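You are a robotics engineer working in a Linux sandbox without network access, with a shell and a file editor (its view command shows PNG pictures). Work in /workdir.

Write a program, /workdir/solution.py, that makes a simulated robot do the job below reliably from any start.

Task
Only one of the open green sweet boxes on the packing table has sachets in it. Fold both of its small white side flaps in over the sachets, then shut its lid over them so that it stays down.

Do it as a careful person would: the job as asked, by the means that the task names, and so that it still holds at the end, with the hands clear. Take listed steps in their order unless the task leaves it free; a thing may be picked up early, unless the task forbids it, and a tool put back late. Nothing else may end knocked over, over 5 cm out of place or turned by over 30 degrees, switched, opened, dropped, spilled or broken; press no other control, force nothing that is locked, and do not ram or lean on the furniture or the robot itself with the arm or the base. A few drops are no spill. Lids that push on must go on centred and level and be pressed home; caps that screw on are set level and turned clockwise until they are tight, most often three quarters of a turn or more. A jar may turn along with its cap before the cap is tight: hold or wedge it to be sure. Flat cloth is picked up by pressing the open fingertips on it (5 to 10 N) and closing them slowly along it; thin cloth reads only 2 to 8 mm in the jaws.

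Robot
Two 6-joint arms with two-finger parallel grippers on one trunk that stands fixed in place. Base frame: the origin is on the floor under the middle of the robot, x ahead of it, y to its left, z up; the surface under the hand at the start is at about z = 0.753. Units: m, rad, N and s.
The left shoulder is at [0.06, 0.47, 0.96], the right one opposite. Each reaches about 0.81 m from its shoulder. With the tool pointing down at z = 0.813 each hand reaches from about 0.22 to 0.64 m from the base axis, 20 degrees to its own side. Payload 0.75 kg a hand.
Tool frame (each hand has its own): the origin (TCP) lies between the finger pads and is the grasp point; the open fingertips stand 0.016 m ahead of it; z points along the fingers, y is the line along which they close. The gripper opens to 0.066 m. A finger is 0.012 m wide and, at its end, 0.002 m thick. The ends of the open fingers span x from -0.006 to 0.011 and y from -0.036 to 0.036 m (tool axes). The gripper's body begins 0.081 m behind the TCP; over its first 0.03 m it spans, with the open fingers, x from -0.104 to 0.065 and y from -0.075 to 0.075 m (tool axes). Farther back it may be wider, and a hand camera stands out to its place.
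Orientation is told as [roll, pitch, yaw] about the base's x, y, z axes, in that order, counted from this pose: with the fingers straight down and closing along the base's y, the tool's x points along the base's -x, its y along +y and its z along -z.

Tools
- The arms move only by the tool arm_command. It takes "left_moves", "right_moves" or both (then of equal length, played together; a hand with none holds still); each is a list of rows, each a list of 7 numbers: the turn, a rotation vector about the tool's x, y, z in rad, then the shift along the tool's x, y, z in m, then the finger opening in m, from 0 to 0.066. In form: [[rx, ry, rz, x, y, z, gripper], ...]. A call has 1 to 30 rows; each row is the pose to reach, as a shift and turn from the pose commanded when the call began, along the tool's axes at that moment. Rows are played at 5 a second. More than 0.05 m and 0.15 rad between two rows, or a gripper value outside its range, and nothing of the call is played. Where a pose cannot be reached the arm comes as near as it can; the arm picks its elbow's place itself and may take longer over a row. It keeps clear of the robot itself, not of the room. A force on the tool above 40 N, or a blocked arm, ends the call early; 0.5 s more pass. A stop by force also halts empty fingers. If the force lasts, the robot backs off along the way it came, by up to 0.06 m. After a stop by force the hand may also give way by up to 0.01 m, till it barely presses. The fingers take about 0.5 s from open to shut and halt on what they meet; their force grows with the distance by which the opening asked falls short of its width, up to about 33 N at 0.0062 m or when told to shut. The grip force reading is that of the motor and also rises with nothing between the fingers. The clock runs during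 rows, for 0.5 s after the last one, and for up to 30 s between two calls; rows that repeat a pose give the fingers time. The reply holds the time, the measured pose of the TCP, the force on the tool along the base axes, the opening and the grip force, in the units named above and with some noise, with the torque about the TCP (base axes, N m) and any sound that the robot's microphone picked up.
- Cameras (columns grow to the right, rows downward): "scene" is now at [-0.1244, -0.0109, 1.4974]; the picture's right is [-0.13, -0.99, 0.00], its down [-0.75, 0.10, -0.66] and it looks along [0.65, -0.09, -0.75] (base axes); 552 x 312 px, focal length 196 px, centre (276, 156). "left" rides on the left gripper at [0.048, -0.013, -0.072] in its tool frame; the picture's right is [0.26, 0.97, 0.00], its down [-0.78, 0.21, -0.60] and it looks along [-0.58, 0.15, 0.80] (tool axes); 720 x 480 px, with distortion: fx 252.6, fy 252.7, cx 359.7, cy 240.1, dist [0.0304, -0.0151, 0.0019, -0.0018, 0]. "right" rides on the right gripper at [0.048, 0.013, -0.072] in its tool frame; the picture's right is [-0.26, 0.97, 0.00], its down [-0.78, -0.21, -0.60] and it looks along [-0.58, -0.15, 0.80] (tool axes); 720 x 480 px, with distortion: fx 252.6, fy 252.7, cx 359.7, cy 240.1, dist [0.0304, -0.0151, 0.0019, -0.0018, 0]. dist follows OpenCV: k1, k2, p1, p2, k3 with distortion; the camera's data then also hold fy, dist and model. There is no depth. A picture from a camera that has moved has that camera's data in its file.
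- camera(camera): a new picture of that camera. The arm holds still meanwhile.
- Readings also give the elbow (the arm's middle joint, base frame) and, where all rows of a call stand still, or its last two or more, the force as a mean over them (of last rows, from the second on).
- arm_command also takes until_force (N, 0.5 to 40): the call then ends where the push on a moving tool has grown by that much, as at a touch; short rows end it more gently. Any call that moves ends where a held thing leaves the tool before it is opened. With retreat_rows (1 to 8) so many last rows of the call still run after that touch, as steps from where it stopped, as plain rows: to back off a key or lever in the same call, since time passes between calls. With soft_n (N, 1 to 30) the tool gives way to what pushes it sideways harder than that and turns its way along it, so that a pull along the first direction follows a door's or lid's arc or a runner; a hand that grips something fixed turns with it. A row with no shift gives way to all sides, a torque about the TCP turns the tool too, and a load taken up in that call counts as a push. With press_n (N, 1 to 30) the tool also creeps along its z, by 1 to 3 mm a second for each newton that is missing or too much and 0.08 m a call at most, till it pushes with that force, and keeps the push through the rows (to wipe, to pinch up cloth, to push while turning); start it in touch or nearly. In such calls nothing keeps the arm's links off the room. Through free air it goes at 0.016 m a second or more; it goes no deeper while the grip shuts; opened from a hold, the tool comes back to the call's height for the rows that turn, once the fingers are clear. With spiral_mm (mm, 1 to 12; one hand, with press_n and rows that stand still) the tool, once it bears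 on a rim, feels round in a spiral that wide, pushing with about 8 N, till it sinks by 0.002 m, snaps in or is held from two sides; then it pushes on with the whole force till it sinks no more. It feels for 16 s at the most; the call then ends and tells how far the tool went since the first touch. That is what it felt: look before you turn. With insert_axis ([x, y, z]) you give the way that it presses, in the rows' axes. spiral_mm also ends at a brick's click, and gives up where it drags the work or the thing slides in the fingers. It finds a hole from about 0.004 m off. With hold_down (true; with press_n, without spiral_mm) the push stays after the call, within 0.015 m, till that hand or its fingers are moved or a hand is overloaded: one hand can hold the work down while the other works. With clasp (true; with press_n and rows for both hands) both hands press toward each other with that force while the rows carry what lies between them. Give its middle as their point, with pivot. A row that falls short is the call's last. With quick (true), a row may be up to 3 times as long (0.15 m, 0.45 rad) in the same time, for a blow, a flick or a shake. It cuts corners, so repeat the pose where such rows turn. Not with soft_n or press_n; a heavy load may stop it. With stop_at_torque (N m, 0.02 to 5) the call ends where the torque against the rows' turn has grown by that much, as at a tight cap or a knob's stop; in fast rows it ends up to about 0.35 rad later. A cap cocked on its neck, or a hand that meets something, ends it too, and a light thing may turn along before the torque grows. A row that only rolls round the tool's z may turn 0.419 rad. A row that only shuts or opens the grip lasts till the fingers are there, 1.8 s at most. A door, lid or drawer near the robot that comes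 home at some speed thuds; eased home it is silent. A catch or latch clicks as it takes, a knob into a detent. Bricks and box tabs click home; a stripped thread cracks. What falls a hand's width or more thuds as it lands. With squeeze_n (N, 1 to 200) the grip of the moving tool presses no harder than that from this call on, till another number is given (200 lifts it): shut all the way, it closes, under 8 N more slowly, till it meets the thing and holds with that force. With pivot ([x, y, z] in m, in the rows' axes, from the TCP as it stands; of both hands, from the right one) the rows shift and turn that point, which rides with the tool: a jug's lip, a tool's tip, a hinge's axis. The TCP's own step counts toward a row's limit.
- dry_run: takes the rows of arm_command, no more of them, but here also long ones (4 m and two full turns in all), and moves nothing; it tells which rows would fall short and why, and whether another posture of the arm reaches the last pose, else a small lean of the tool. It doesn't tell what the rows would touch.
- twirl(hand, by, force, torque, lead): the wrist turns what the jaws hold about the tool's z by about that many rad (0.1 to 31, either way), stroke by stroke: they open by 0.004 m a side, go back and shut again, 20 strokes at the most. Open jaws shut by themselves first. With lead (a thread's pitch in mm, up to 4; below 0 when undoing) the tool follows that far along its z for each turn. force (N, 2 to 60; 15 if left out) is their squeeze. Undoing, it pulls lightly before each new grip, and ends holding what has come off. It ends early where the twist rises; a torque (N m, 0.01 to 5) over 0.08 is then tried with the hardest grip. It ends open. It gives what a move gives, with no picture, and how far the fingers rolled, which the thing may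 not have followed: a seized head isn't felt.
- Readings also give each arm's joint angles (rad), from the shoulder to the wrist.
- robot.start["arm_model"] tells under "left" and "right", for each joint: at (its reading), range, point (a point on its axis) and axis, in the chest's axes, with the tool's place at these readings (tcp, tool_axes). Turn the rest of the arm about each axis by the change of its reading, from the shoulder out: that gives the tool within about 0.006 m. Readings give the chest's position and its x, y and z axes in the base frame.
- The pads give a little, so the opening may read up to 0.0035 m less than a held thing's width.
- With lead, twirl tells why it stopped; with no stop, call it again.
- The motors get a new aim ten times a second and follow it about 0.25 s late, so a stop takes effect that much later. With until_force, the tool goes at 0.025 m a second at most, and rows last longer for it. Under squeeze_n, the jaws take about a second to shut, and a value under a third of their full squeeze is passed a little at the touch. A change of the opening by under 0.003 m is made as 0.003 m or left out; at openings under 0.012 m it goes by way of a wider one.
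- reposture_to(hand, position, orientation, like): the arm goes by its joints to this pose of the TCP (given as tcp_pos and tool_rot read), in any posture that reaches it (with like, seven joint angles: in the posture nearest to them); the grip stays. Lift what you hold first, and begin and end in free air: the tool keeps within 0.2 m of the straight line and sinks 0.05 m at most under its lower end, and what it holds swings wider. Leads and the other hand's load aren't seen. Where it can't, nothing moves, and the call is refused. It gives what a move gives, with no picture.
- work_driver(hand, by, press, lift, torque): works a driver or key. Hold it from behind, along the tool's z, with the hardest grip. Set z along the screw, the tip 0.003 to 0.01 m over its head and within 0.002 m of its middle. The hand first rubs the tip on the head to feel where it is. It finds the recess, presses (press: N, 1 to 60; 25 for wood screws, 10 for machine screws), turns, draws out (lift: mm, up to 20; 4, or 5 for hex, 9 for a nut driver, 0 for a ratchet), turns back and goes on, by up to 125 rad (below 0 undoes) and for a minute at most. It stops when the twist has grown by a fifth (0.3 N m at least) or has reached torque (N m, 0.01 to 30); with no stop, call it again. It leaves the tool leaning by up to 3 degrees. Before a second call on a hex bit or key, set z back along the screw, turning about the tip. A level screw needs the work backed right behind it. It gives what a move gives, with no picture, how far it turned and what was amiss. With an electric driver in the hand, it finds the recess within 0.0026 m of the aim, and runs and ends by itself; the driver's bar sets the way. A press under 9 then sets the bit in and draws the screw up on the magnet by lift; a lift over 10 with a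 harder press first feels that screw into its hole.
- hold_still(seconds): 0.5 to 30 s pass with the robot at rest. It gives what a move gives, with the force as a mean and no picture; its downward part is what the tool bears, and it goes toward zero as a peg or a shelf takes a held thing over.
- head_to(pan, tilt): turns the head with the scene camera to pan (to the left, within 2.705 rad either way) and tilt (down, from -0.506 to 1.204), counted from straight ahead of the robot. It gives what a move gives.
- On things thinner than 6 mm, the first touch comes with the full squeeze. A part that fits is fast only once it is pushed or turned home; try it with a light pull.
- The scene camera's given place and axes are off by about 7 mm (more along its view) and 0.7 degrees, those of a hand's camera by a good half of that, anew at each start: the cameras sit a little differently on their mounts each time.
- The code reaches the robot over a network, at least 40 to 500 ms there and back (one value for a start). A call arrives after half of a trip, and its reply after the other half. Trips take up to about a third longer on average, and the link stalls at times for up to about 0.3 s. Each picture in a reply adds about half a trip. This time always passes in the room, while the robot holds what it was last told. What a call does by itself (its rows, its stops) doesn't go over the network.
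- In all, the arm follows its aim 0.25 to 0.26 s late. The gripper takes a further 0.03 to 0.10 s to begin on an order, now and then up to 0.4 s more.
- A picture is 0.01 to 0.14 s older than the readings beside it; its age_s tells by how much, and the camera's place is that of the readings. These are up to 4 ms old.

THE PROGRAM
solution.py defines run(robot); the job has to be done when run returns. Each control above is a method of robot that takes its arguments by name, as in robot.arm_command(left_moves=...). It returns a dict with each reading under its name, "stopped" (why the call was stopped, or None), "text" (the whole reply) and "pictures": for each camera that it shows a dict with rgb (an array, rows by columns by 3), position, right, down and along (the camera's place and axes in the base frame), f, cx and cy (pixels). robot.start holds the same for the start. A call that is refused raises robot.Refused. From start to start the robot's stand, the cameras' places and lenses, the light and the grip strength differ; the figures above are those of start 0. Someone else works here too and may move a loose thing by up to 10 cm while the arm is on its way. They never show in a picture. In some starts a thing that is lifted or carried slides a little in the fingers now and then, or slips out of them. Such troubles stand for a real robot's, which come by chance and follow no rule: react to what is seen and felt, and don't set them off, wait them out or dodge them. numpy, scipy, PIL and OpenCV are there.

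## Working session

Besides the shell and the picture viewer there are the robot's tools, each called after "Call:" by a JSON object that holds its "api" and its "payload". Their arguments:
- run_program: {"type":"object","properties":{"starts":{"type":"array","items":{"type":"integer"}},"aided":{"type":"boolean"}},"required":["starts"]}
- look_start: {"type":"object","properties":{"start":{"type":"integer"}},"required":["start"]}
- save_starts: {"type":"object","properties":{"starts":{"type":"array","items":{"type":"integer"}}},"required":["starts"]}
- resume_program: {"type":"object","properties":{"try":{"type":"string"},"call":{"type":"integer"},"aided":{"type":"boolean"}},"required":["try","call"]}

Start 0 reads:
clock: 0.0
left_tcp_pos: [0.3301, 0.1277, 1.0285]
left_tool_rot: [0.012, 0.009, -0.002]
left_contact_force: [0.1, 0.2, 1.1]
left_wrist_torque: [-0.02, -0.02, -0.01]
left_grip_width: 0.0659
left_gripper_force: 0.1
left_joint angles: [0.902, 0.278, 0.0, 1.307, 0.0, 1.574, 0.901]
left_elbow: [0.1458, 0.361, 1.2319]
right_tcp_pos: [0.3127, -0.1672, 1.108]
right_tool_rot: [-0.01, 0.007, 0.002]
right_contact_force: [0.9, 0.4, 1.1]
right_wrist_torque: [0.05, -0.03, -0.01]
right_grip_width: 0.0659
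right_gripper_force: 0.0
right_joint angles: [0.876, 0.147, 0.0, 1.223, 0.0, 1.784, 0.874]
right_elbow: [0.126, -0.391, 1.248]
chest position: [-0.0001, 0.0001, 0.96]
chest axes: [[1.0, 0.0, 0.0], [0.0, 1.0, 0.0], [0.0, 0.0, 1.0]]
head pan, tilt: [-0.131, 0.853]
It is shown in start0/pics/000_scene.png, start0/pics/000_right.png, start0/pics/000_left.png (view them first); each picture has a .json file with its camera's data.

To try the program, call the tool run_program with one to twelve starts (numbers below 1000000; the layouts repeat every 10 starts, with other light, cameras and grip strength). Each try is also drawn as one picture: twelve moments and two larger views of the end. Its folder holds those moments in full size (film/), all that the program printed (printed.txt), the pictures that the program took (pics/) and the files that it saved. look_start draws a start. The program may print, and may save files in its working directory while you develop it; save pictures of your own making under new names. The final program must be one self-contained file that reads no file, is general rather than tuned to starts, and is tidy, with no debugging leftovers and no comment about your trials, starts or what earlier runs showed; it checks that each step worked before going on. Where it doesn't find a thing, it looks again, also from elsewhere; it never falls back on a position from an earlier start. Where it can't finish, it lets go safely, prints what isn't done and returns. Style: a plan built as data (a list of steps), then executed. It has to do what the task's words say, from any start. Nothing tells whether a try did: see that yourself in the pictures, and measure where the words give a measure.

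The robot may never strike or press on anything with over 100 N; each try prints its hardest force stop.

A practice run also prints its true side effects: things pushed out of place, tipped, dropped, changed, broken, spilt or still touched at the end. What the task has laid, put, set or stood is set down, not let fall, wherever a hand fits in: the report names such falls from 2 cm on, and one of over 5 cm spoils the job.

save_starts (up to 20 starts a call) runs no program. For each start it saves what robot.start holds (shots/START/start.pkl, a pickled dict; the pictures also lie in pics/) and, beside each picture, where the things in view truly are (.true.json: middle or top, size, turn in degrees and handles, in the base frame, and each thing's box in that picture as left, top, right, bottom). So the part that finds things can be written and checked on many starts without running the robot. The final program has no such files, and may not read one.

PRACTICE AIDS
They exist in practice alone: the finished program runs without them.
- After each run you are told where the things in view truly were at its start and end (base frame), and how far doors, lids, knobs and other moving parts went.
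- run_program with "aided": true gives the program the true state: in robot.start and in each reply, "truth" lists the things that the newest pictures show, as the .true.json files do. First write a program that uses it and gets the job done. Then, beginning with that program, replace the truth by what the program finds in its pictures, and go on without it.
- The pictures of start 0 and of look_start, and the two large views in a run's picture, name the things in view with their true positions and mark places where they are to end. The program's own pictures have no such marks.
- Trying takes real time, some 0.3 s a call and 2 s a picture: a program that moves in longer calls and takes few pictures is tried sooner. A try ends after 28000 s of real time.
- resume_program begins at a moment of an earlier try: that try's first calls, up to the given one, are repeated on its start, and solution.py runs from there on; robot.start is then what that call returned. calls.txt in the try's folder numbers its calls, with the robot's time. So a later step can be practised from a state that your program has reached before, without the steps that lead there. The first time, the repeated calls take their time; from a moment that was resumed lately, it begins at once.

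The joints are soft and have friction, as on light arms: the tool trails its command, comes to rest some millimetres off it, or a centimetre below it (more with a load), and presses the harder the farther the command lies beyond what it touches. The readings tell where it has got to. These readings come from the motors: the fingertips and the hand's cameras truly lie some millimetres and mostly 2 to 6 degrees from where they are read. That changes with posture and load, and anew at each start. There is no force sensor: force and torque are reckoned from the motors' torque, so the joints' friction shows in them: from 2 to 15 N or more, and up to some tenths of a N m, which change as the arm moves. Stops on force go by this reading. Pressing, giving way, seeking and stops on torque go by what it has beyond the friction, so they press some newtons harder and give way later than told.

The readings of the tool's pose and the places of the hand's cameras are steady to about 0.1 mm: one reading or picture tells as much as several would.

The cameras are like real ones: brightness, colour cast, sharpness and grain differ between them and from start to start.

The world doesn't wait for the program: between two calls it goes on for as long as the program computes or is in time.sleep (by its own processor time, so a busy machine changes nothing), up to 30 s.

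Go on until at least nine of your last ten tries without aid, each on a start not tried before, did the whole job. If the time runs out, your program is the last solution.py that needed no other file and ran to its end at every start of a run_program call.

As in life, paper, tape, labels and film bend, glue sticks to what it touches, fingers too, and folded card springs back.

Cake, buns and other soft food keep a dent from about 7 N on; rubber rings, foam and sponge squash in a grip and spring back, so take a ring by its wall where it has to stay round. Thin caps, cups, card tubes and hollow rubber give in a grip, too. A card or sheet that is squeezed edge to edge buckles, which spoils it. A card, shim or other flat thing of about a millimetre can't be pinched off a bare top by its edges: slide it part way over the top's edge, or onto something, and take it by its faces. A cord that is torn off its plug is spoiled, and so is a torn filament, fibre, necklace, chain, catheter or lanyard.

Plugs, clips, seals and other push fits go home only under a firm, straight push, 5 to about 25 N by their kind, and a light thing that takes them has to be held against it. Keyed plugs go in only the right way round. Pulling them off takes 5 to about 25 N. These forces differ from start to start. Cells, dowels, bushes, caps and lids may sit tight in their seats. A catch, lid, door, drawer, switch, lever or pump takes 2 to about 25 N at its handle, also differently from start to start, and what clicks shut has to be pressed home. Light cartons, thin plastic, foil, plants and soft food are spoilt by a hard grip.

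```bash
cd /workdir; ls -laR . | head -50; cat start0/pics/*.json; nproc; python3 -c "import cv2, scipy, numpy; print(cv2.__version__, scipy.__version__, numpy.__version__)"
```

```text
.:
total 16
drwxr-xr-x  4 agent agent 4096 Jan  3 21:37 .
drwxr-xr-x 22 root  root  4096 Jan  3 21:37 ..
drwxr-xr-x  2 agent agent 4096 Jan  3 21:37 pics
drwxr-xr-x  3 agent agent 4096 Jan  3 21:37 start0

./pics:
total 8
drwxr-xr-x 2 agent agent 4096 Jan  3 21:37 .
drwxr-xr-x 4 agent agent 4096 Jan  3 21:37 ..

./start0:
total 12
drwxr-xr-x 3 agent agent 4096 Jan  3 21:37 .
drwxr-xr-x 4 agent agent 4096 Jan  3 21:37 ..
drwxr-xr-x 2 agent agent 4096 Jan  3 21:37 pics

./start0/pics:
total 1232
drwxr-xr-x 2 agent agent   4096 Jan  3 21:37 .
drwxr-xr-x 3 agent agent   4096 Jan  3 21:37 ..
-rw-r--r-- 1 agent agent    277 Jan  1  1970 000_left.json
-rw-r--r-- 1 agent agent 477578 Jan  1  1970 000_left.png
-rw-r--r-- 1 agent agent    278 Jan  1  1970 000_right.json
-rw-r--r-- 1 agent agent 497715 Jan  1  1970 000_right.png
-rw-r--r-- 1 agent agent    200 Jan  1  1970 000_scene.json
-rw-r--r-- 1 agent agent 259629 Jan  1  1970 000_scene.png
{"position": [0.2819, 0.1138, 1.1013], "right": [-0.2537, 0.9671, 0.0153], "down": [0.7812, 0.1955, 0.5928], "along": [0.5704, 0.1624, -0.8052], "f": 252.6, "cx": 359.7, "cy": 240.1, "fy": 252.7, "dist": [0.0304, -0.0151, 0.0019, -0.0018, 0], "model": "radial", "age_s": 0.108}{"position": [0.2657, -0.1529, 1.18], "right": [0.2557, 0.9667, -0.0108], "down": [0.7796, -0.1996, 0.5936], "along": [0.5717, -0.1603, -0.8047], "f": 252.6, "cx": 359.7, "cy": 240.1, "fy": 252.7, "dist": [0.0304, -0.0151, 0.0019, -0.0018, 0], "model": "radial", "age_s": 0.104}{"position": [-0.1244, -0.0109, 1.4974], "right": [-0.1302, -0.9915, 0.0], "down": [-0.7476, 0.0982, -0.6569],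 "along": [0.6513, -0.0855, -0.754], "f": 196.4, "cx": 276.0, "cy": 156.0, "age_s": 0.126}2
4.12.0 1.16.1 2.3.5
```

View /workdir/start0/pics/000_scene.png

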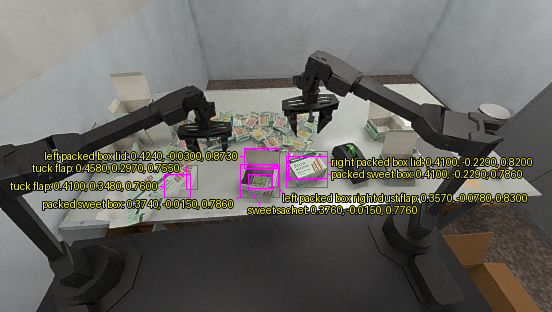

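View /workdir/start0/pics/000_right.png

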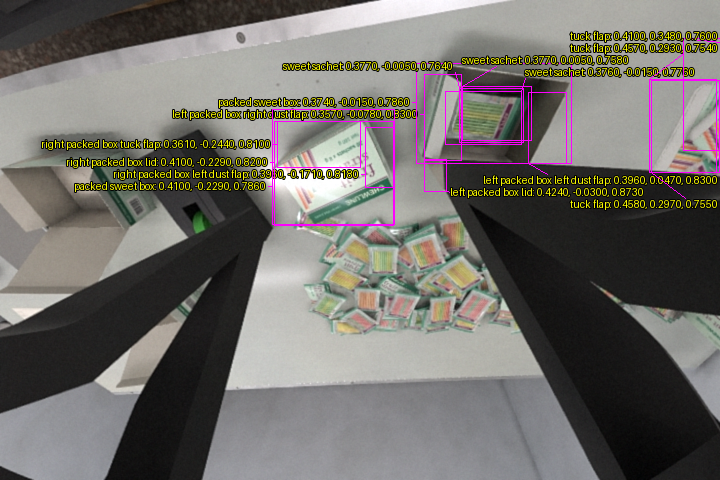

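View /workdir/start0/pics/000_left.png

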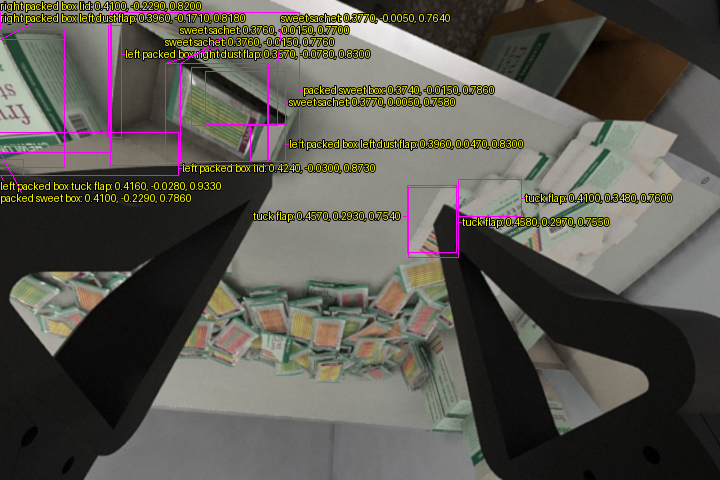

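Call:
{"api": "save_starts", "payload": {"starts": [0,1,2,3,4,5,6,7,8,9,10,11,12,13,14,15,16,17,18,19]}}

```text
shots/0: start.pkl, pics/000_scene.true.json, pics/000_right.true.json, pics/000_left.true.json
shots/1: start.pkl, pics/000_scene.true.json, pics/000_right.true.json, pics/000_left.true.json
shots/2: start.pkl, pics/000_scene.true.json, pics/000_right.true.json, pics/000_left.true.json
shots/3: start.pkl, pics/000_scene.true.json, pics/000_right.true.json, pics/000_left.true.json
shots/4: start.pkl, pics/000_scene.true.json, pics/000_right.true.json, pics/000_left.true.json
shots/5: start.pkl, pics/000_scene.true.json, pics/000_right.true.json, pics/000_left.true.json
shots/6: start.pkl, pics/000_scene.true.json, pics/000_right.true.json, pics/000_left.true.json
shots/7: start.pkl, pics/000_scene.true.json, pics/000_right.true.json, pics/000_left.true.json
shots/8: start.pkl, pics/000_scene.true.json, pics/000_right.true.json, pics/000_left.true.json
shots/9: start.pkl, pics/000_scene.true.json, pics/000_right.true.json, pics/000_left.true.json
shots/10: start.pkl, pics/000_scene.true.json, pics/000_right.true.json, pics/000_left.true.json
shots/11: start.pkl, pics/000_scene.true.json, pics/000_right.true.json, pics/000_left.true.json
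shots/12: start.pkl, pics/000_scene.true.json, pics/000_right.true.json, pics/000_left.true.json
shots/13: start.pkl, pics/000_scene.true.json, pics/000_right.true.json, pics/000_left.true.json
shots/14: start.pkl, pics/000_scene.true.json, pics/000_right.true.json, pics/000_left.true.json
shots/15: start.pkl, pics/000_scene.true.json, pics/000_right.true.json, pics/000_left.true.json
shots/16: start.pkl, pics/000_scene.true.json, pics/000_right.true.json, pics/000_left.true.json
shots/17: start.pkl, pics/000_scene.true.json, pics/000_right.true.json, pics/000_left.true.json
shots/18: start.pkl, pics/000_scene.true.json, pics/000_right.true.json, pics/000_left.true.json
shots/19: start.pkl, pics/000_scene.true.json, pics/000_right.true.json, pics/000_left.true.json
```

```bash
cd /workdir; ls -R shots/0; cat shots/0/pics/000_scene.true.json; echo; cat shots/0/pics/000_left.true.json; python3 -c "
import pickle
d=pickle.load(open('shots/0/start.pkl','rb'))
for k,v in d.items():
    if k=='pictures':
        for c,p in v.items(): print(c,{a:(b if a!='rgb' else b.shape) for a,b in p.items()})
    else: print(k,v)
"
```

```text
shots/0:
pics
start.pkl

shots/0/pics:
000_left.json
000_left.png
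000_left.true.json
000_right.json
000_right.png
000_right.true.json
000_scene.json
000_scene.png
000_scene.true.json
{"time_s": 0.0, "things": [{"name": "left packed box left dust flap", "centre": [0.396, 0.047, 0.83], "handles": [[0.392, 0.043, 0.839]], "moves": "turns", "axis": [-0.95, 0.3, 0.0], "pivot": [0.396, 0.054, 0.819], "now": 60.0, "shut_open": [0.0, 150.0]}, {"name": "left packed box right dust flap", "centre": [0.357, -0.078, 0.83], "handles": [[0.356, -0.073, 0.839]], "moves": "turns", "axis": [0.95, -0.3, 0.0], "pivot": [0.353, -0.084, 0.819], "now": 60.0, "shut_open": [0.0, 150.0], "box": [271, 166, 278, 187]}, {"name": "left packed box lid", "centre": [0.424, -0.03, 0.873], "handles": [[0.422, -0.03, 0.925]], "moves": "turns", "axis": [0.3, 0.95, 0.0], "pivot": [0.426, -0.031, 0.82], "now": 88.0, "shut_open": [0.0, 115.0], "box": [244, 148, 279, 168]}, {"name": "left packed box tuck flap", "centre": [0.416, -0.028, 0.933], "handles": [[0.412, -0.026, 0.938]], "moves": "turns", "axis": [0.3, 0.95, 0.0], "pivot": [0.422, -0.03, 0.925], "now": 62.1, "shut_open": [10.0, 80.0]}, {"name": "packed sweet box", "centre": [0.374, -0.015, 0.786], "size": [0.145, 0.108, 0.065], "yaw": -107.0, "tilt": 0, "foot_top_z": [0.753, 0.819], "box": [240, 164, 279, 197]}, {"name": "sweet sachet", "centre": [0.376, -0.015, 0.776], "size": [0.062, 0.096, 0.006], "yaw": -17.0, "tilt": 0, "foot_top_z": [0.773, 0.778], "box": [248, 174, 272, 188]}, {"name": "right packed box left dust flap", "centre": [0.396, -0.171, 0.818], "handles": [[0.396, -0.183, 0.819]], "moves": "turns", "axis": [-0.96, -0.28, 0.0], "pivot": [0.389, -0.16, 0.819], "now": -0.0, "shut_open": [0.0, 150.0]}, {"name": "sweet sachet", "centre": [0.376, -0.015, 0.77], "size": [0.062, 0.096, 0.006], "yaw": -17.0,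 "tilt": 0, "foot_top_z": [0.767, 0.773]}, {"name": "sweet sachet", "centre": [0.377, -0.005, 0.764], "size": [0.062, 0.096, 0.006], "yaw": -17.0, "tilt": 0, "foot_top_z": [0.761, 0.767]}, {"name": "sweet sachet", "centre": [0.377, 0.005, 0.758], "size": [0.062, 0.096, 0.006], "yaw": -17.0, "tilt": 0, "foot_top_z": [0.755, 0.761]}, {"name": "right packed box lid", "centre": [0.41, -0.229, 0.82], "handles": [[0.361, -0.244, 0.82]], "moves": "turns", "axis": [-0.28, 0.96, 0.0], "pivot": [0.462, -0.214, 0.82], "now": -0.0, "shut_open": [0.0, 115.0], "box": [288, 151, 327, 178]}, {"name": "right packed box tuck flap", "centre": [0.361, -0.244, 0.81], "handles": [[0.36, -0.244, 0.803]], "moves": "turns", "axis": [-0.28, 0.96, 0.0], "pivot": [0.361, -0.244, 0.82], "now": 10.0, "shut_open": [10.0, 80.0]}, {"name": "tuck flap", "centre": [0.457, 0.293, 0.754], "moves": "turns", "axis": [1.0, -0.08, 0.0], "pivot": [0.527, 0.297, 0.753], "now": -0.3, "shut_open": [0.0, 90.0]}, {"name": "tuck flap", "centre": [0.458, 0.297, 0.755], "moves": "turns", "axis": [0.99, -0.1, 0.0], "pivot": [0.529, 0.3, 0.754], "now": -0.3, "shut_open": [0.0, 90.0], "box": [186, 165, 197, 189]}, {"name": "packed sweet box", "centre": [0.41, -0.229, 0.786], "size": [0.145, 0.108, 0.065], "yaw": -74.0, "tilt": 0, "foot_top_z": [0.753, 0.819], "box": [286, 156, 327, 187]}, {"name": "tuck flap", "centre": [0.41, 0.348, 0.76], "moves": "turns", "axis": [0.81, -0.59, -0.02], "pivot": [0.473, 0.315, 0.759], "now": -0.0, "shut_open": [0.0, 90.0], "box": [164, 174, 190, 197]}]}
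{"time_s": 0.0, "things": [{"name": "left packed box left dust flap", "centre": [0.396, 0.047, 0.83], "handles": [[0.392, 0.043, 0.839]], "moves": "turns", "axis": [-0.95, 0.3, 0.0], "pivot": [0.396, 0.054, 0.819], "now": 60.0, "shut_open": [0.0, 150.0], "box": [250, 124, 285, 161]}, {"name": "left packed box right dust flap", "centre": [0.357, -0.078, 0.83], "handles": [[0.356, -0.073, 0.839]], "moves": "turns", "axis": [0.95, -0.3, 0.0], "pivot": [0.353, -0.084, 0.819], "now": 60.0, "shut_open": [0.0, 150.0], "box": [108, 25, 121, 137]}, {"name": "left packed box lid", "centre": [0.424, -0.03, 0.873], "handles": [[0.422, -0.03, 0.925]], "moves": "turns", "axis": [0.3, 0.95, 0.0], "pivot": [0.426, -0.031, 0.82], "now": 88.0, "shut_open": [0.0, 115.0], "box": [-6, 132, 178, 175]}, {"name": "left packed box tuck flap", "centre": [0.416, -0.028, 0.933], "handles": [[0.412, -0.026, 0.938]], "moves": "turns", "axis": [0.3, 0.95, 0.0], "pivot": [0.422, -0.03, 0.925], "now": 62.1, "shut_open": [10.0, 80.0], "box": [-16, 159, 23, 175]}, {"name": "packed sweet box", "centre": [0.374, -0.015, 0.786], "size": [0.145, 0.108, 0.065], "yaw": -107.0, "tilt": 0, "foot_top_z": [0.753, 0.819], "box": [110, 12, 299, 165]}, {"name": "sweet sachet", "centre": [0.376, -0.015, 0.776], "size": [0.062, 0.096, 0.006], "yaw": -17.0, "tilt": 0, "foot_top_z": [0.773, 0.778], "box": [165, 63, 267, 161]}, {"name": "right packed box left dust flap", "centre": [0.396, -0.171, 0.818], "handles": [[0.396, -0.183, 0.819]], "moves": "turns", "axis": [-0.96, -0.28, 0.0], "pivot": [0.389, -0.16, 0.819], "now": -0.0, "shut_open": [0.0, 150.0], "box": [-4, 39, 64, 145]}, {"name": "sweet sachet", "centre": [0.376, -0.015, 0.77], "size": [0.062, 0.096, 0.006], "yaw": -17.0, "tilt": 0, "foot_top_z": [0.767, 0.773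], "box": [180, 63, 268, 161]}, {"name": "sweet sachet", "centre": [0.377, -0.005, 0.764], "size": [0.062, 0.096, 0.006], "yaw": -17.0, "tilt": 0, "foot_top_z": [0.761, 0.767], "box": [191, 67, 277, 125]}, {"name": "sweet sachet", "centre": [0.377, 0.005, 0.758], "size": [0.062, 0.096, 0.006], "yaw": -17.0, "tilt": 0, "foot_top_z": [0.755, 0.761], "box": [205, 71, 285, 124]}, {"name": "right packed box lid", "centre": [0.41, -0.229, 0.82], "handles": [[0.361, -0.244, 0.82]], "moves": "turns", "axis": [-0.28, 0.96, 0.0], "pivot": [0.462, -0.214, 0.82], "now": -0.0, "shut_open": [0.0, 115.0], "box": [-70, 29, 64, 167]}, {"name": "right packed box tuck flap", "centre": [0.361, -0.244, 0.81], "handles": [[0.36, -0.244, 0.803]], "moves": "turns", "axis": [-0.28, 0.96, 0.0], "pivot": [0.361, -0.244, 0.82], "now": 10.0, "shut_open": [10.0, 80.0]}, {"name": "tuck flap", "centre": [0.457, 0.293, 0.754], "moves": "turns", "axis": [1.0, -0.08, 0.0], "pivot": [0.527, 0.297, 0.753], "now": -0.3, "shut_open": [0.0, 90.0], "box": [407, 185, 456, 252]}, {"name": "tuck flap", "centre": [0.458, 0.297, 0.755], "moves": "turns", "axis": [0.99, -0.1, 0.0], "pivot": [0.529, 0.3, 0.754], "now": -0.3, "shut_open": [0.0, 90.0], "box": [408, 187, 458, 257]}, {"name": "packed sweet box", "centre": [0.41, -0.229, 0.786], "size": [0.145, 0.108, 0.065], "yaw": -74.0, "tilt": 0, "foot_top_z": [0.753, 0.819], "box": [-68, 23, 111, 152]}, {"name": "tuck flap", "centre": [0.41, 0.348, 0.76], "moves": "turns", "axis": [0.81, -0.59, -0.02], "pivot": [0.473, 0.315, 0.759], "now": -0.0, "shut_open": [0.0, 90.0], "box": [458, 179, 521, 216]}]}stopped None
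text clock: 0.0
left_tcp_pos: [0.3301, 0.1277, 1.0285]
left_tool_rot: [0.012, 0.009, -0.002]
left_contact_force: [0.1, 0.2, 1.1]
left_wrist_torque: [-0.02, -0.02, -0.01]
left_grip_width: 0.0659
left_gripper_force: 0.1
left_joint angles: [0.902, 0.278, 0.0, 1.307, 0.0, 1.574, 0.901]
left_elbow: [0.1458, 0.361, 1.2319]
right_tcp_pos: [0.3127, -0.1672, 1.108]
right_tool_rot: [-0.01, 0.007, 0.002]
right_contact_force: [0.9, 0.4, 1.1]
right_wrist_torque: [0.05, -0.03, -0.01]
right_grip_width: 0.0659
right_gripper_force: 0.0
right_joint angles: [0.876, 0.147, 0.0, 1.223, 0.0, 1.784, 0.874]
right_elbow: [0.126, -0.391, 1.248]
chest position: [-0.0001, 0.0001, 0.96]
chest axes: [[1.0, 0.0, 0.0], [0.0, 1.0, 0.0], [0.0, 0.0, 1.0]]
head pan, tilt: [-0.131, 0.853]
clock 0.0
left_tcp_pos [0.3301, 0.1277, 1.0285]
left_tool_rot [0.012, 0.009, -0.002]
left_contact_force [0.1, 0.2, 1.1]
left_wrist_torque [-0.02, -0.02, -0.01]
left_grip_width 0.0659
left_gripper_force 0.1
left_joint angles [0.902, 0.278, 0.0, 1.307, 0.0, 1.574, 0.901]
left_elbow [0.1458, 0.361, 1.2319]
right_tcp_pos [0.3127, -0.1672, 1.108]
right_tool_rot [-0.01, 0.007, 0.002]
right_contact_force [0.9, 0.4, 1.1]
right_wrist_torque [0.05, -0.03, -0.01]
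right_grip_width 0.0659
right_gripper_force 0.0
right_joint angles [0.876, 0.147, 0.0, 1.223, 0.0, 1.784, 0.874]
right_elbow [0.126, -0.391, 1.248]
chest position [-0.0001, 0.0001, 0.96]
chest axes [[1.0, 0.0, 0.0], [0.0, 1.0, 0.0], [0.0, 0.0, 1.0]]
head pan, tilt [-0.131, 0.853]
scene {'position': array([-0.1244, -0.0109,  1.4974]), 'right': array([-0.1302, -0.9915,  0.    ]), 'down': array([-0.7476,  0.0982, -0.6569]), 'along': array([ 0.6513, -0.0855, -0.754 ]), 'f': 196.4, 'cx': 276.0, 'cy': 156.0, 'age_s': 0.126, 'rgb': (312, 552, 3)}
right {'position': array([ 0.2657, -0.1529,  1.18  ]), 'right': array([ 0.2557,  0.9667, -0.0108]), 'down': array([ 0.7796, -0.1996,  0.5936]), 'along': array([ 0.5717, -0.1603, -0.8047]), 'f': 252.6, 'cx': 359.7, 'cy': 240.1, 'fy': 252.7, 'dist': array([ 0.0304, -0.0151,  0.0019, -0.0018,  0.    ]), 'model': 'radial', 'age_s': 0.104, 'rgb': (480, 720, 3)}
left {'position': array([0.2819, 0.1138, 1.1013]), 'right': array([-0.2537,  0.9671,  0.0153]), 'down': array([0.7812, 0.1955, 0.5928]), 'along': array([ 0.5704,  0.1624, -0.8052]), 'f': 252.6, 'cx': 359.7, 'cy': 240.1, 'fy': 252.7, 'dist': array([ 0.0304, -0.0151,  0.0019, -0.0018,  0.    ]), 'model': 'radial', 'age_s': 0.108, 'rgb': (480, 720, 3)}
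arm_model {'left': {'at': [0.90268, 0.27716, 0.0, 1.3069, -0.00017, 1.57359, 0.90076], 'range': [[-3.05433, 3.05433], [-1.81514, 1.22173], [0.0, 0.0], [0.03491, 3.10669], [-3.05433, 3.05433], [-1.8326, 2.19911], [-3.05433, 3.05433]], 'point': [[0.06, 0.47, -0.0481], [0.06, 0.47, 0.0], [0.06, 0.47, 0.0], [0.1463, 0.3606, 0.2723], [0.2702, 0.2036, 0.2696], [0.3322, 0.1252, 0.2683], [0.3312, 0.1265, 0.1635]], 'axis': [[0.0, 0.0, -1.0], [0.7849, 0.6196, 0.0], [0.0, 0.0, 0.0], [0.7849, 0.6196, 0.0], [-0.6195, 0.7849, 0.0133], [0.7849, 0.6196, 0.0002], [0.0099, -0.0127, 0.9999]], 'slides': [False, False, False, False, False, False, False], 'tcp': [0.3303, 0.1277, 0.0685], 'tool_axes': [[-1.0, 0.001, 0.0091], [0.0011, 0.9999, 0.0127], [-0.0091, 0.0127, -0.9999]]}, 'right': {'at': [0.87616, 0.14678, 0.0, 1.22435, 0.0, 1.78338, 0.87389], 'range': [[-3.05433, 3.05433], [-1.81514, 1.22173], [0.0, 0.0], [0.03491, 3.10669], [-3.05433, 3.05433], [-1.8326, 2.19911], [-3.05433, 3.05433]], 'point': [[0.06, -0.47, -0.048], [0.06, -0.47, 0.0], [0.06, -0.47, 0.0], [0.1258, -0.391, 0.2881], [0.2513, -0.2404, 0.3278], [0.314, -0.1652, 0.3476], [0.3132, -0.1662, 0.2429]], 'axis': [[0.0, 0.0, 1.0], [-0.7682, 0.6402, 0.0], [0.0, 0.0, 0.0], [-0.7682, 0.6402, 0.0], [0.6274, 0.753, 0.1984], [-0.7682, 0.6402, 0.0], [-0.0082, -0.0098, -0.9999]], 'slides': [False, False, False, False, False, False, False], 'tcp': [0.3125, -0.1671, 0.1479], 'tool_axes': [[-1.0, -0.0014, 0.0074], [-0.0015, 1.0, -0.0098], [-0.0074, -0.0098, -0.9999]]}}
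```

```bash
cd /workdir; cat > summ.py <<'E'
import json,pickle,glob,sys
for s in map(int,sys.argv[1:]):
    th={}
    for c in ['scene','left','right']:
        for t in json.load(open(f'shots/{s}/pics/000_{c}.true.json'))['things']:
            th[(t['name'],tuple(t['centre']))]=t
    d=pickle.load(open(f'shots/{s}/start.pkl','rb'))
    print('---',s,d['left_tcp_pos'],d['right_tcp_pos'],d['head pan, tilt'],d['pictures']['scene']['position'],d['pictures']['scene']['f'],d['chest position'])
    for k,t in sorted(th.items()):
        if t['name'] in('tuck flap',):continue
        if 'sachet' in t['name']: print('   sachet',t['centre'],end=';');continue
        print('  ',t['name'],t['centre'],t.get('size',''),t.get('yaw',''),t.get('now',''),t.get('pivot',''),t.get('foot_top_z',''))
    print()
E
python3 summ.py 0 1 2 3 4 5 6 7 8 9 10 11
python3 -c "
import pickle,numpy as np,cv2
ims=[]
for s in range(10):
    d=pickle.load(open(f'shots/{s}/start.pkl','rb'))
    ims.append(cv2.resize(d['pictures']['scene']['rgb'][50:250,100:460],None,fx=2.5,fy=2.5,interpolation=cv2.INTER_CUBIC))
for k in range(2):
  sub=ims[k*6:k*6+6]
  cv2.imwrite(f'sc{k}.png',np.vstack([np.hstack(sub[i:i+2]) for i in range(0,len(sub),2)])[:,:,::-1])
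"
```

```text
--- 0 [0.3301, 0.1277, 1.0285] [0.3127, -0.1672, 1.108] [-0.131, 0.853] [-0.1244 -0.0109  1.4974] 196.4 [-0.0001, 0.0001, 0.96]
   left packed box left dust flap [0.396, 0.047, 0.83]   60.0 [0.396, 0.054, 0.819] 
   left packed box lid [0.424, -0.03, 0.873]   88.0 [0.426, -0.031, 0.82] 
   left packed box right dust flap [0.357, -0.078, 0.83]   60.0 [0.353, -0.084, 0.819] 
   left packed box tuck flap [0.416, -0.028, 0.933]   62.1 [0.422, -0.03, 0.925] 
   packed sweet box [0.374, -0.015, 0.786] [0.145, 0.108, 0.065] -107.0   [0.753, 0.819]
   packed sweet box [0.41, -0.229, 0.786] [0.145, 0.108, 0.065] -74.0   [0.753, 0.819]
   right packed box left dust flap [0.396, -0.171, 0.818]   -0.0 [0.389, -0.16, 0.819] 
   right packed box lid [0.41, -0.229, 0.82]   -0.0 [0.462, -0.214, 0.82] 
   right packed box tuck flap [0.361, -0.244, 0.81]   10.0 [0.361, -0.244, 0.82] 
   sachet [0.376, -0.015, 0.77];   sachet [0.376, -0.015, 0.776];   sachet [0.377, -0.005, 0.764];   sachet [0.377, 0.005, 0.758];
--- 1 [0.3497, 0.0538, 1.0218] [0.3527, -0.2816, 1.1076] [-0.04, 1.033] [-0.1354 -0.0029  1.4834] 221.4 [0.0, 0.0002, 0.96]
   left packed box left dust flap [0.363, 0.001, 0.824]   60.0 [0.363, 0.009, 0.813] 
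   left packed box lid [0.385, -0.077, 0.868]   88.0 [0.387, -0.078, 0.814] 
   left packed box right dust flap [0.316, -0.121, 0.824]   60.0 [0.311, -0.126, 0.813] 
   left packed box tuck flap [0.378, -0.075, 0.927]   62.1 [0.384, -0.077, 0.92] 
   packed sweet box [0.337, -0.059, 0.78] [0.145, 0.108, 0.065] -111.0   [0.747, 0.813]
   packed sweet box [0.358, -0.275, 0.78] [0.145, 0.108, 0.065] -77.0   [0.747, 0.813]
   right packed box left dust flap [0.348, -0.217, 0.813]   -0.0 [0.343, -0.205, 0.813] 
   right packed box lid [0.359, -0.275, 0.814]   -0.0 [0.411, -0.263, 0.814] 
   sachet [0.339, -0.06, 0.764];   sachet [0.339, -0.06, 0.77];   sachet [0.34, -0.05, 0.758];   sachet [0.341, -0.04, 0.752];   tape hub [0.389, -0.491, 0.819] [0.025, 0.025, 0.045] -172.0   [0.805, 0.833]
   tape roll [0.389, -0.491, 0.819] [0.066, 0.066, 0.018] -172.0   [0.782, 0.857]

--- 2 [0.2826, 0.067, 1.0812] [0.3544, -0.2224, 1.0665] [-0.44, 0.682] [-0.1238 -0.0391  1.5125] 208.8 [0.0001, -0.0, 0.9599]
   left packed box left dust flap [0.427, 0.022, 0.824]   60.0 [0.426, 0.029, 0.813] 
   left packed box lid [0.463, -0.051, 0.868]   88.0 [0.465, -0.052, 0.815] 
   left packed box right dust flap [0.403, -0.107, 0.824]   60.0 [0.399, -0.113, 0.813] 
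   left packed box tuck flap [0.455, -0.05, 0.928]   62.1 [0.461, -0.051, 0.92] 
   packed sweet box [0.412, -0.042, 0.781] [0.145, 0.108, 0.065] -101.0   [0.748, 0.813]
   packed sweet box [0.473, -0.251, 0.781] [0.145, 0.108, 0.065] -67.0   [0.748, 0.813]
   right packed box left dust flap [0.452, -0.195, 0.813]   -0.0 [0.444, -0.184, 0.813] 
   right packed box lid [0.473, -0.25, 0.815]   -0.0 [0.522, -0.23, 0.815] 
   right packed box tuck flap [0.425, -0.271, 0.805]   10.0 [0.425, -0.271, 0.815] 
   sachet [0.413, -0.022, 0.753];   sachet [0.414, -0.042, 0.765];   sachet [0.414, -0.042, 0.77];   sachet [0.414, -0.032, 0.759];   sachet [0.591, -0.3, 0.751];   tape dispenser [0.513, -0.467, 0.794] [0.082, 0.2, 0.091] -71.0   [0.748, 0.839]
   tape roll [0.542, -0.457, 0.82] [0.066, 0.066, 0.018] -161.0   [0.782, 0.858]

--- 3 [0.34, 0.0996, 1.0287] [0.3656, -0.2037, 1.0301] [-0.237, 0.81] [-0.1236 -0.0201  1.5012] 235.0 [-0.0, -0.0, 0.9599]
   left packed box left dust flap [0.43, 0.055, 0.83]   60.0 [0.428, 0.062, 0.819] 
   left packed box lid [0.465, -0.019, 0.874]   88.0 [0.467, -0.02, 0.82] 
   left packed box right dust flap [0.404, -0.074, 0.83]   60.0 [0.4, -0.08, 0.819] 
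   left packed box tuck flap [0.457, -0.018, 0.933]   62.1 [0.463, -0.019, 0.926] 
   packed sweet box [0.414, -0.009, 0.786] [0.145, 0.108, 0.065] -101.0   [0.753, 0.819]
   packed sweet box [0.472, -0.219, 0.786] [0.145, 0.108, 0.065] -68.0   [0.753, 0.819]
   right packed box left dust flap [0.452, -0.163, 0.819]   -0.0 [0.445, -0.152, 0.819] 
   right packed box lid [0.473, -0.219, 0.82]   -0.0 [0.522, -0.198, 0.82] 
   right packed box tuck flap [0.425, -0.238, 0.81]   10.0 [0.425, -0.238, 0.82] 
   sachet [0.415, 0.01, 0.758];   sachet [0.416, -0.01, 0.77];   sachet [0.416, -0.01, 0.776];   sachet [0.416, 0.0, 0.764];   sachet [0.59, -0.269, 0.756];   tape dispenser [0.51, -0.435, 0.799] [0.082, 0.2, 0.091] -72.0   [0.753, 0.844]
   tape roll [0.539, -0.426, 0.825] [0.066, 0.066, 0.018] -162.0   [0.788, 0.863]

--- 4 [0.2854, 0.2101, 1.1166] [0.2873, -0.0444, 1.0673] [0.211, 0.747] [-0.1193  0.0187  1.506 ] 189.0 [0.0001, -0.0001, 0.96]
   left packed box left dust flap [0.398, 0.125, 0.821]   60.0 [0.396, 0.132, 0.81] 
   left packed box lid [0.437, 0.052, 0.865]   88.0 [0.439, 0.052, 0.812] 
   left packed box right dust flap [0.378, -0.005, 0.821]   60.0 [0.375, -0.011, 0.81] 
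   left packed box tuck flap [0.429, 0.054, 0.924]   62.1 [0.435, 0.053, 0.917] 
   packed sweet box [0.385, 0.06, 0.778] [0.145, 0.108, 0.065] -98.0   [0.745, 0.81]
   packed sweet box [0.454, -0.146, 0.778] [0.145, 0.108, 0.065] -65.0   [0.745, 0.81]
   right packed box left dust flap [0.431, -0.091, 0.81]   -0.0 [0.423, -0.081, 0.81] 
   right packed box lid [0.454, -0.146, 0.811]   -0.0 [0.503, -0.123, 0.812] 
   right packed box tuck flap [0.407, -0.168, 0.802]   10.0 [0.407, -0.168, 0.811] 
   sachet [0.386, 0.08, 0.75];   sachet [0.387, 0.07, 0.756];   sachet [0.388, 0.06, 0.761];   sachet [0.388, 0.06, 0.767];
--- 5 [0.3343, 0.118, 1.0331] [0.3663, -0.2022, 1.0327] [-0.433, 0.92] [-0.1349 -0.0333  1.4921] 235.5 [0.0001, 0.0, 0.9599]
   left packed box left dust flap [0.384, 0.045, 0.834]   60.0 [0.383, 0.052, 0.823] 
   left packed box lid [0.414, -0.031, 0.877]   88.0 [0.417, -0.032, 0.824] 
   left packed box right dust flap [0.35, -0.082, 0.834]   60.0 [0.346, -0.088, 0.823] 
   left packed box tuck flap [0.407, -0.029, 0.937]   62.1 [0.413, -0.031, 0.929] 
   packed sweet box [0.364, -0.018, 0.79] [0.145, 0.108, 0.065] -105.0   [0.757, 0.822]
   packed sweet box [0.409, -0.231, 0.79] [0.145, 0.108, 0.065] -71.0   [0.757, 0.822]
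   right packed box left dust flap [0.393, -0.174, 0.822]   -0.0 [0.386, -0.162, 0.823] 
   right packed box lid [0.41, -0.231, 0.824]   -0.0 [0.46, -0.213, 0.824] 
   right packed box tuck flap [0.361, -0.247, 0.814]   10.0 [0.361, -0.247, 0.824] 
   sachet [0.367, -0.019, 0.774];   sachet [0.367, -0.019, 0.779];   sachet [0.367, -0.009, 0.768];   sachet [0.367, 0.001, 0.762];   sachet [0.524, -0.288, 0.76];   tape hub [0.463, -0.442, 0.829] [0.025, 0.025, 0.045] -166.0   [0.815, 0.843]
   tape roll [0.463, -0.442, 0.829] [0.066, 0.066, 0.018] -166.0   [0.791, 0.867]

--- 6 [0.2691, 0.1085, 1.0683] [0.317, -0.1575, 1.0849] [0.377, 0.719] [-0.1229  0.0332  1.5092] 196.1 [-0.0002, 0.0003, 0.96]
   left packed box left dust flap [0.423, 0.042, 0.823]   60.0 [0.421, 0.049, 0.812] 
   left packed box lid [0.459, -0.032, 0.866]   88.0 [0.461, -0.032, 0.813] 
   left packed box right dust flap [0.399, -0.087, 0.823]   60.0 [0.395, -0.093, 0.812] 
   left packed box tuck flap [0.451, -0.03, 0.926]   62.1 [0.457, -0.031, 0.918] 
   packed sweet box [0.408, -0.022, 0.779] [0.145, 0.108, 0.065] -101.0   [0.746, 0.812]
   packed sweet box [0.469, -0.231, 0.779] [0.145, 0.108, 0.065] -67.0   [0.746, 0.812]
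   right packed box left dust flap [0.448, -0.175, 0.811]   -0.0 [0.441, -0.165, 0.812] 
   right packed box lid [0.47, -0.231, 0.813]   -0.0 [0.519, -0.21, 0.813] 
   right packed box tuck flap [0.422, -0.251, 0.803]   10.0 [0.422, -0.251, 0.813] 
   sachet [0.409, -0.003, 0.751];   sachet [0.41, -0.023, 0.763];   sachet [0.41, -0.023, 0.769];   sachet [0.41, -0.013, 0.757];
--- 7 [0.3223, 0.146, 1.0186] [0.3666, -0.1999, 1.0177] [-0.45, 0.869] [-0.1328 -0.0359  1.4961] 224.0 [-0.0002, 0.0001, 0.9599]
   left packed box left dust flap [0.395, 0.047, 0.818]   60.0 [0.393, 0.054, 0.807] 
   left packed box lid [0.431, -0.026, 0.862]   88.0 [0.433, -0.027, 0.809] 
   left packed box right dust flap [0.37, -0.081, 0.818]   60.0 [0.367, -0.087, 0.807] 
   left packed box tuck flap [0.423, -0.025, 0.921]   62.1 [0.429, -0.026, 0.914] 
   packed sweet box [0.38, -0.017, 0.775] [0.145, 0.108, 0.065] -101.0   [0.742, 0.807]
   packed sweet box [0.44, -0.226, 0.775] [0.145, 0.108, 0.065] -67.0   [0.742, 0.807]
   right packed box left dust flap [0.419, -0.17, 0.807]   -0.0 [0.412, -0.159, 0.807] 
   right packed box lid [0.441, -0.225, 0.808]   -0.0 [0.49, -0.204, 0.809] 
   right packed box tuck flap [0.393, -0.246, 0.799]   10.0 [0.393, -0.246, 0.808] 
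   sachet [0.381, 0.003, 0.747];   sachet [0.382, -0.017, 0.758];   sachet [0.382, -0.017, 0.764];   sachet [0.382, -0.007, 0.753];   sachet [0.559, -0.275, 0.745];
--- 8 [0.3036, 0.1829, 1.0979] [0.3452, -0.0764, 1.0207] [0.274, 0.724] [-0.1203  0.0245  1.5087] 204.2 [0.0, 0.0, 0.9601]
   left packed box left dust flap [0.414, 0.103, 0.823]   60.0 [0.413, 0.11, 0.812] 
   left packed box lid [0.449, 0.028, 0.866]   88.0 [0.451, 0.028, 0.813] 
   left packed box right dust flap [0.387, -0.026, 0.823]   60.0 [0.383, -0.032, 0.812] 
   left packed box tuck flap [0.441, 0.03, 0.926]   62.1 [0.447, 0.029, 0.918] 
   packed sweet box [0.398, 0.039, 0.779] [0.145, 0.108, 0.065] -102.0   [0.746, 0.812]
   packed sweet box [0.454, -0.171, 0.779] [0.145, 0.108, 0.065] -68.0   [0.746, 0.812]
   right packed box left dust flap [0.434, -0.115, 0.811]   -0.0 [0.427, -0.104, 0.812] 
   right packed box lid [0.455, -0.171, 0.813]   -0.0 [0.504, -0.151, 0.813] 
   right packed box tuck flap [0.406, -0.19, 0.803]   10.0 [0.406, -0.19, 0.813] 
   sachet [0.4, 0.039, 0.763];   sachet [0.4, 0.039, 0.769];   sachet [0.4, 0.049, 0.757];   sachet [0.4, 0.059, 0.751];   sachet [0.572, -0.223, 0.749];   sachet [0.619, -0.107, 0.755];   sachet [0.63, -0.017, 0.767];
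--- 9 [0.3224, 0.1466, 1.0221] [0.3295, -0.1285, 1.0228] [0.175, 0.738] [-0.1189  0.0154  1.5074] 223.3 [0.0, 0.0001, 0.9601]
   left packed box left dust flap [0.381, 0.059, 0.823]   60.0 [0.38, 0.066, 0.812] 
   left packed box lid [0.416, -0.015, 0.867]   88.0 [0.418, -0.015, 0.813] 
   left packed box right dust flap [0.354, -0.069, 0.823]   60.0 [0.35, -0.075, 0.812] 
   packed sweet box [0.365, -0.004, 0.779] [0.145, 0.108, 0.065] -102.0   [0.746, 0.812]
   packed sweet box [0.421, -0.214, 0.779] [0.145, 0.108, 0.065] -68.0   [0.746, 0.812]
   right packed box left dust flap [0.402, -0.158, 0.812]   -0.0 [0.394, -0.147, 0.812] 
   right packed box lid [0.422, -0.214, 0.813]   -0.0 [0.471, -0.194, 0.813] 
   right packed box tuck flap [0.374, -0.233, 0.803]   10.0 [0.374, -0.234, 0.813] 
   sachet [0.366, 0.015, 0.751];   sachet [0.367, -0.005, 0.763];   sachet [0.367, -0.005, 0.769];   sachet [0.367, 0.005, 0.757];
--- 10 [0.33, 0.1286, 1.0342] [0.2674, -0.1126, 1.0904] [-0.182, 0.881] [-0.1266 -0.0148  1.4951] 217.7 [0.0002, 0.0001, 0.96]
   left packed box left dust flap [0.396, 0.047, 0.835]   60.0 [0.396, 0.054, 0.824] 
   left packed box lid [0.424, -0.03, 0.879]   88.0 [0.426, -0.031, 0.826] 
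   left packed box right dust flap [0.357, -0.078, 0.835]   60.0 [0.353, -0.084, 0.824] 
   left packed box tuck flap [0.416, -0.028, 0.938]   62.1 [0.422, -0.03, 0.931] 
   packed sweet box [0.374, -0.015, 0.791] [0.145, 0.108, 0.065] -107.0   [0.759, 0.824]
   right packed box left dust flap [0.396, -0.171, 0.824]   -0.0 [0.389, -0.16, 0.824] 
   right packed box lid [0.41, -0.229, 0.825]   -0.0 [0.462, -0.214, 0.826] 
   right packed box tuck flap [0.361, -0.244, 0.815]   10.0 [0.361, -0.244, 0.825] 
   sachet [0.376, -0.015, 0.775];   sachet [0.376, -0.015, 0.781];   sachet [0.377, -0.005, 0.769];   sachet [0.377, 0.005, 0.764];
--- 11 [0.2767, 0.0868, 1.0654] [0.3225, -0.145, 1.035] [-0.262, 0.7] [-0.1189 -0.0236  1.5108] 212.4 [0.0, 0.0002, 0.96]
   left packed box left dust flap [0.468, 0.039, 0.835]   60.0 [0.468, 0.046, 0.824] 
   left packed box lid [0.491, -0.04, 0.879]   88.0 [0.493, -0.041, 0.826] 
   left packed box right dust flap [0.421, -0.083, 0.835]   60.0 [0.416, -0.089, 0.824] 
   left packed box tuck flap [0.483, -0.037, 0.938]   62.1 [0.489, -0.039, 0.931] 
   packed sweet box [0.442, -0.021, 0.792] [0.145, 0.108, 0.065] -111.0   [0.759, 0.824]
   packed sweet box [0.464, -0.238, 0.792] [0.145, 0.108, 0.065] -77.0   [0.759, 0.824]
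   right packed box left dust flap [0.453, -0.179, 0.824]   -0.0 [0.448, -0.167, 0.824] 
   right packed box lid [0.464, -0.238, 0.825]   -0.0 [0.516, -0.226, 0.826] 
   right packed box tuck flap [0.414, -0.249, 0.816]   10.0 [0.413, -0.249, 0.825] 
   sachet [0.444, -0.022, 0.775];   sachet [0.444, -0.022, 0.781];   sachet [0.445, -0.012, 0.77];   sachet [0.447, -0.002, 0.764];   sachet [0.571, -0.307, 0.762];   sachet [0.637, -0.201, 0.767];   tape roll [0.494, -0.453, 0.831] [0.066, 0.066, 0.018] -172.0   [0.793, 0.869]
```

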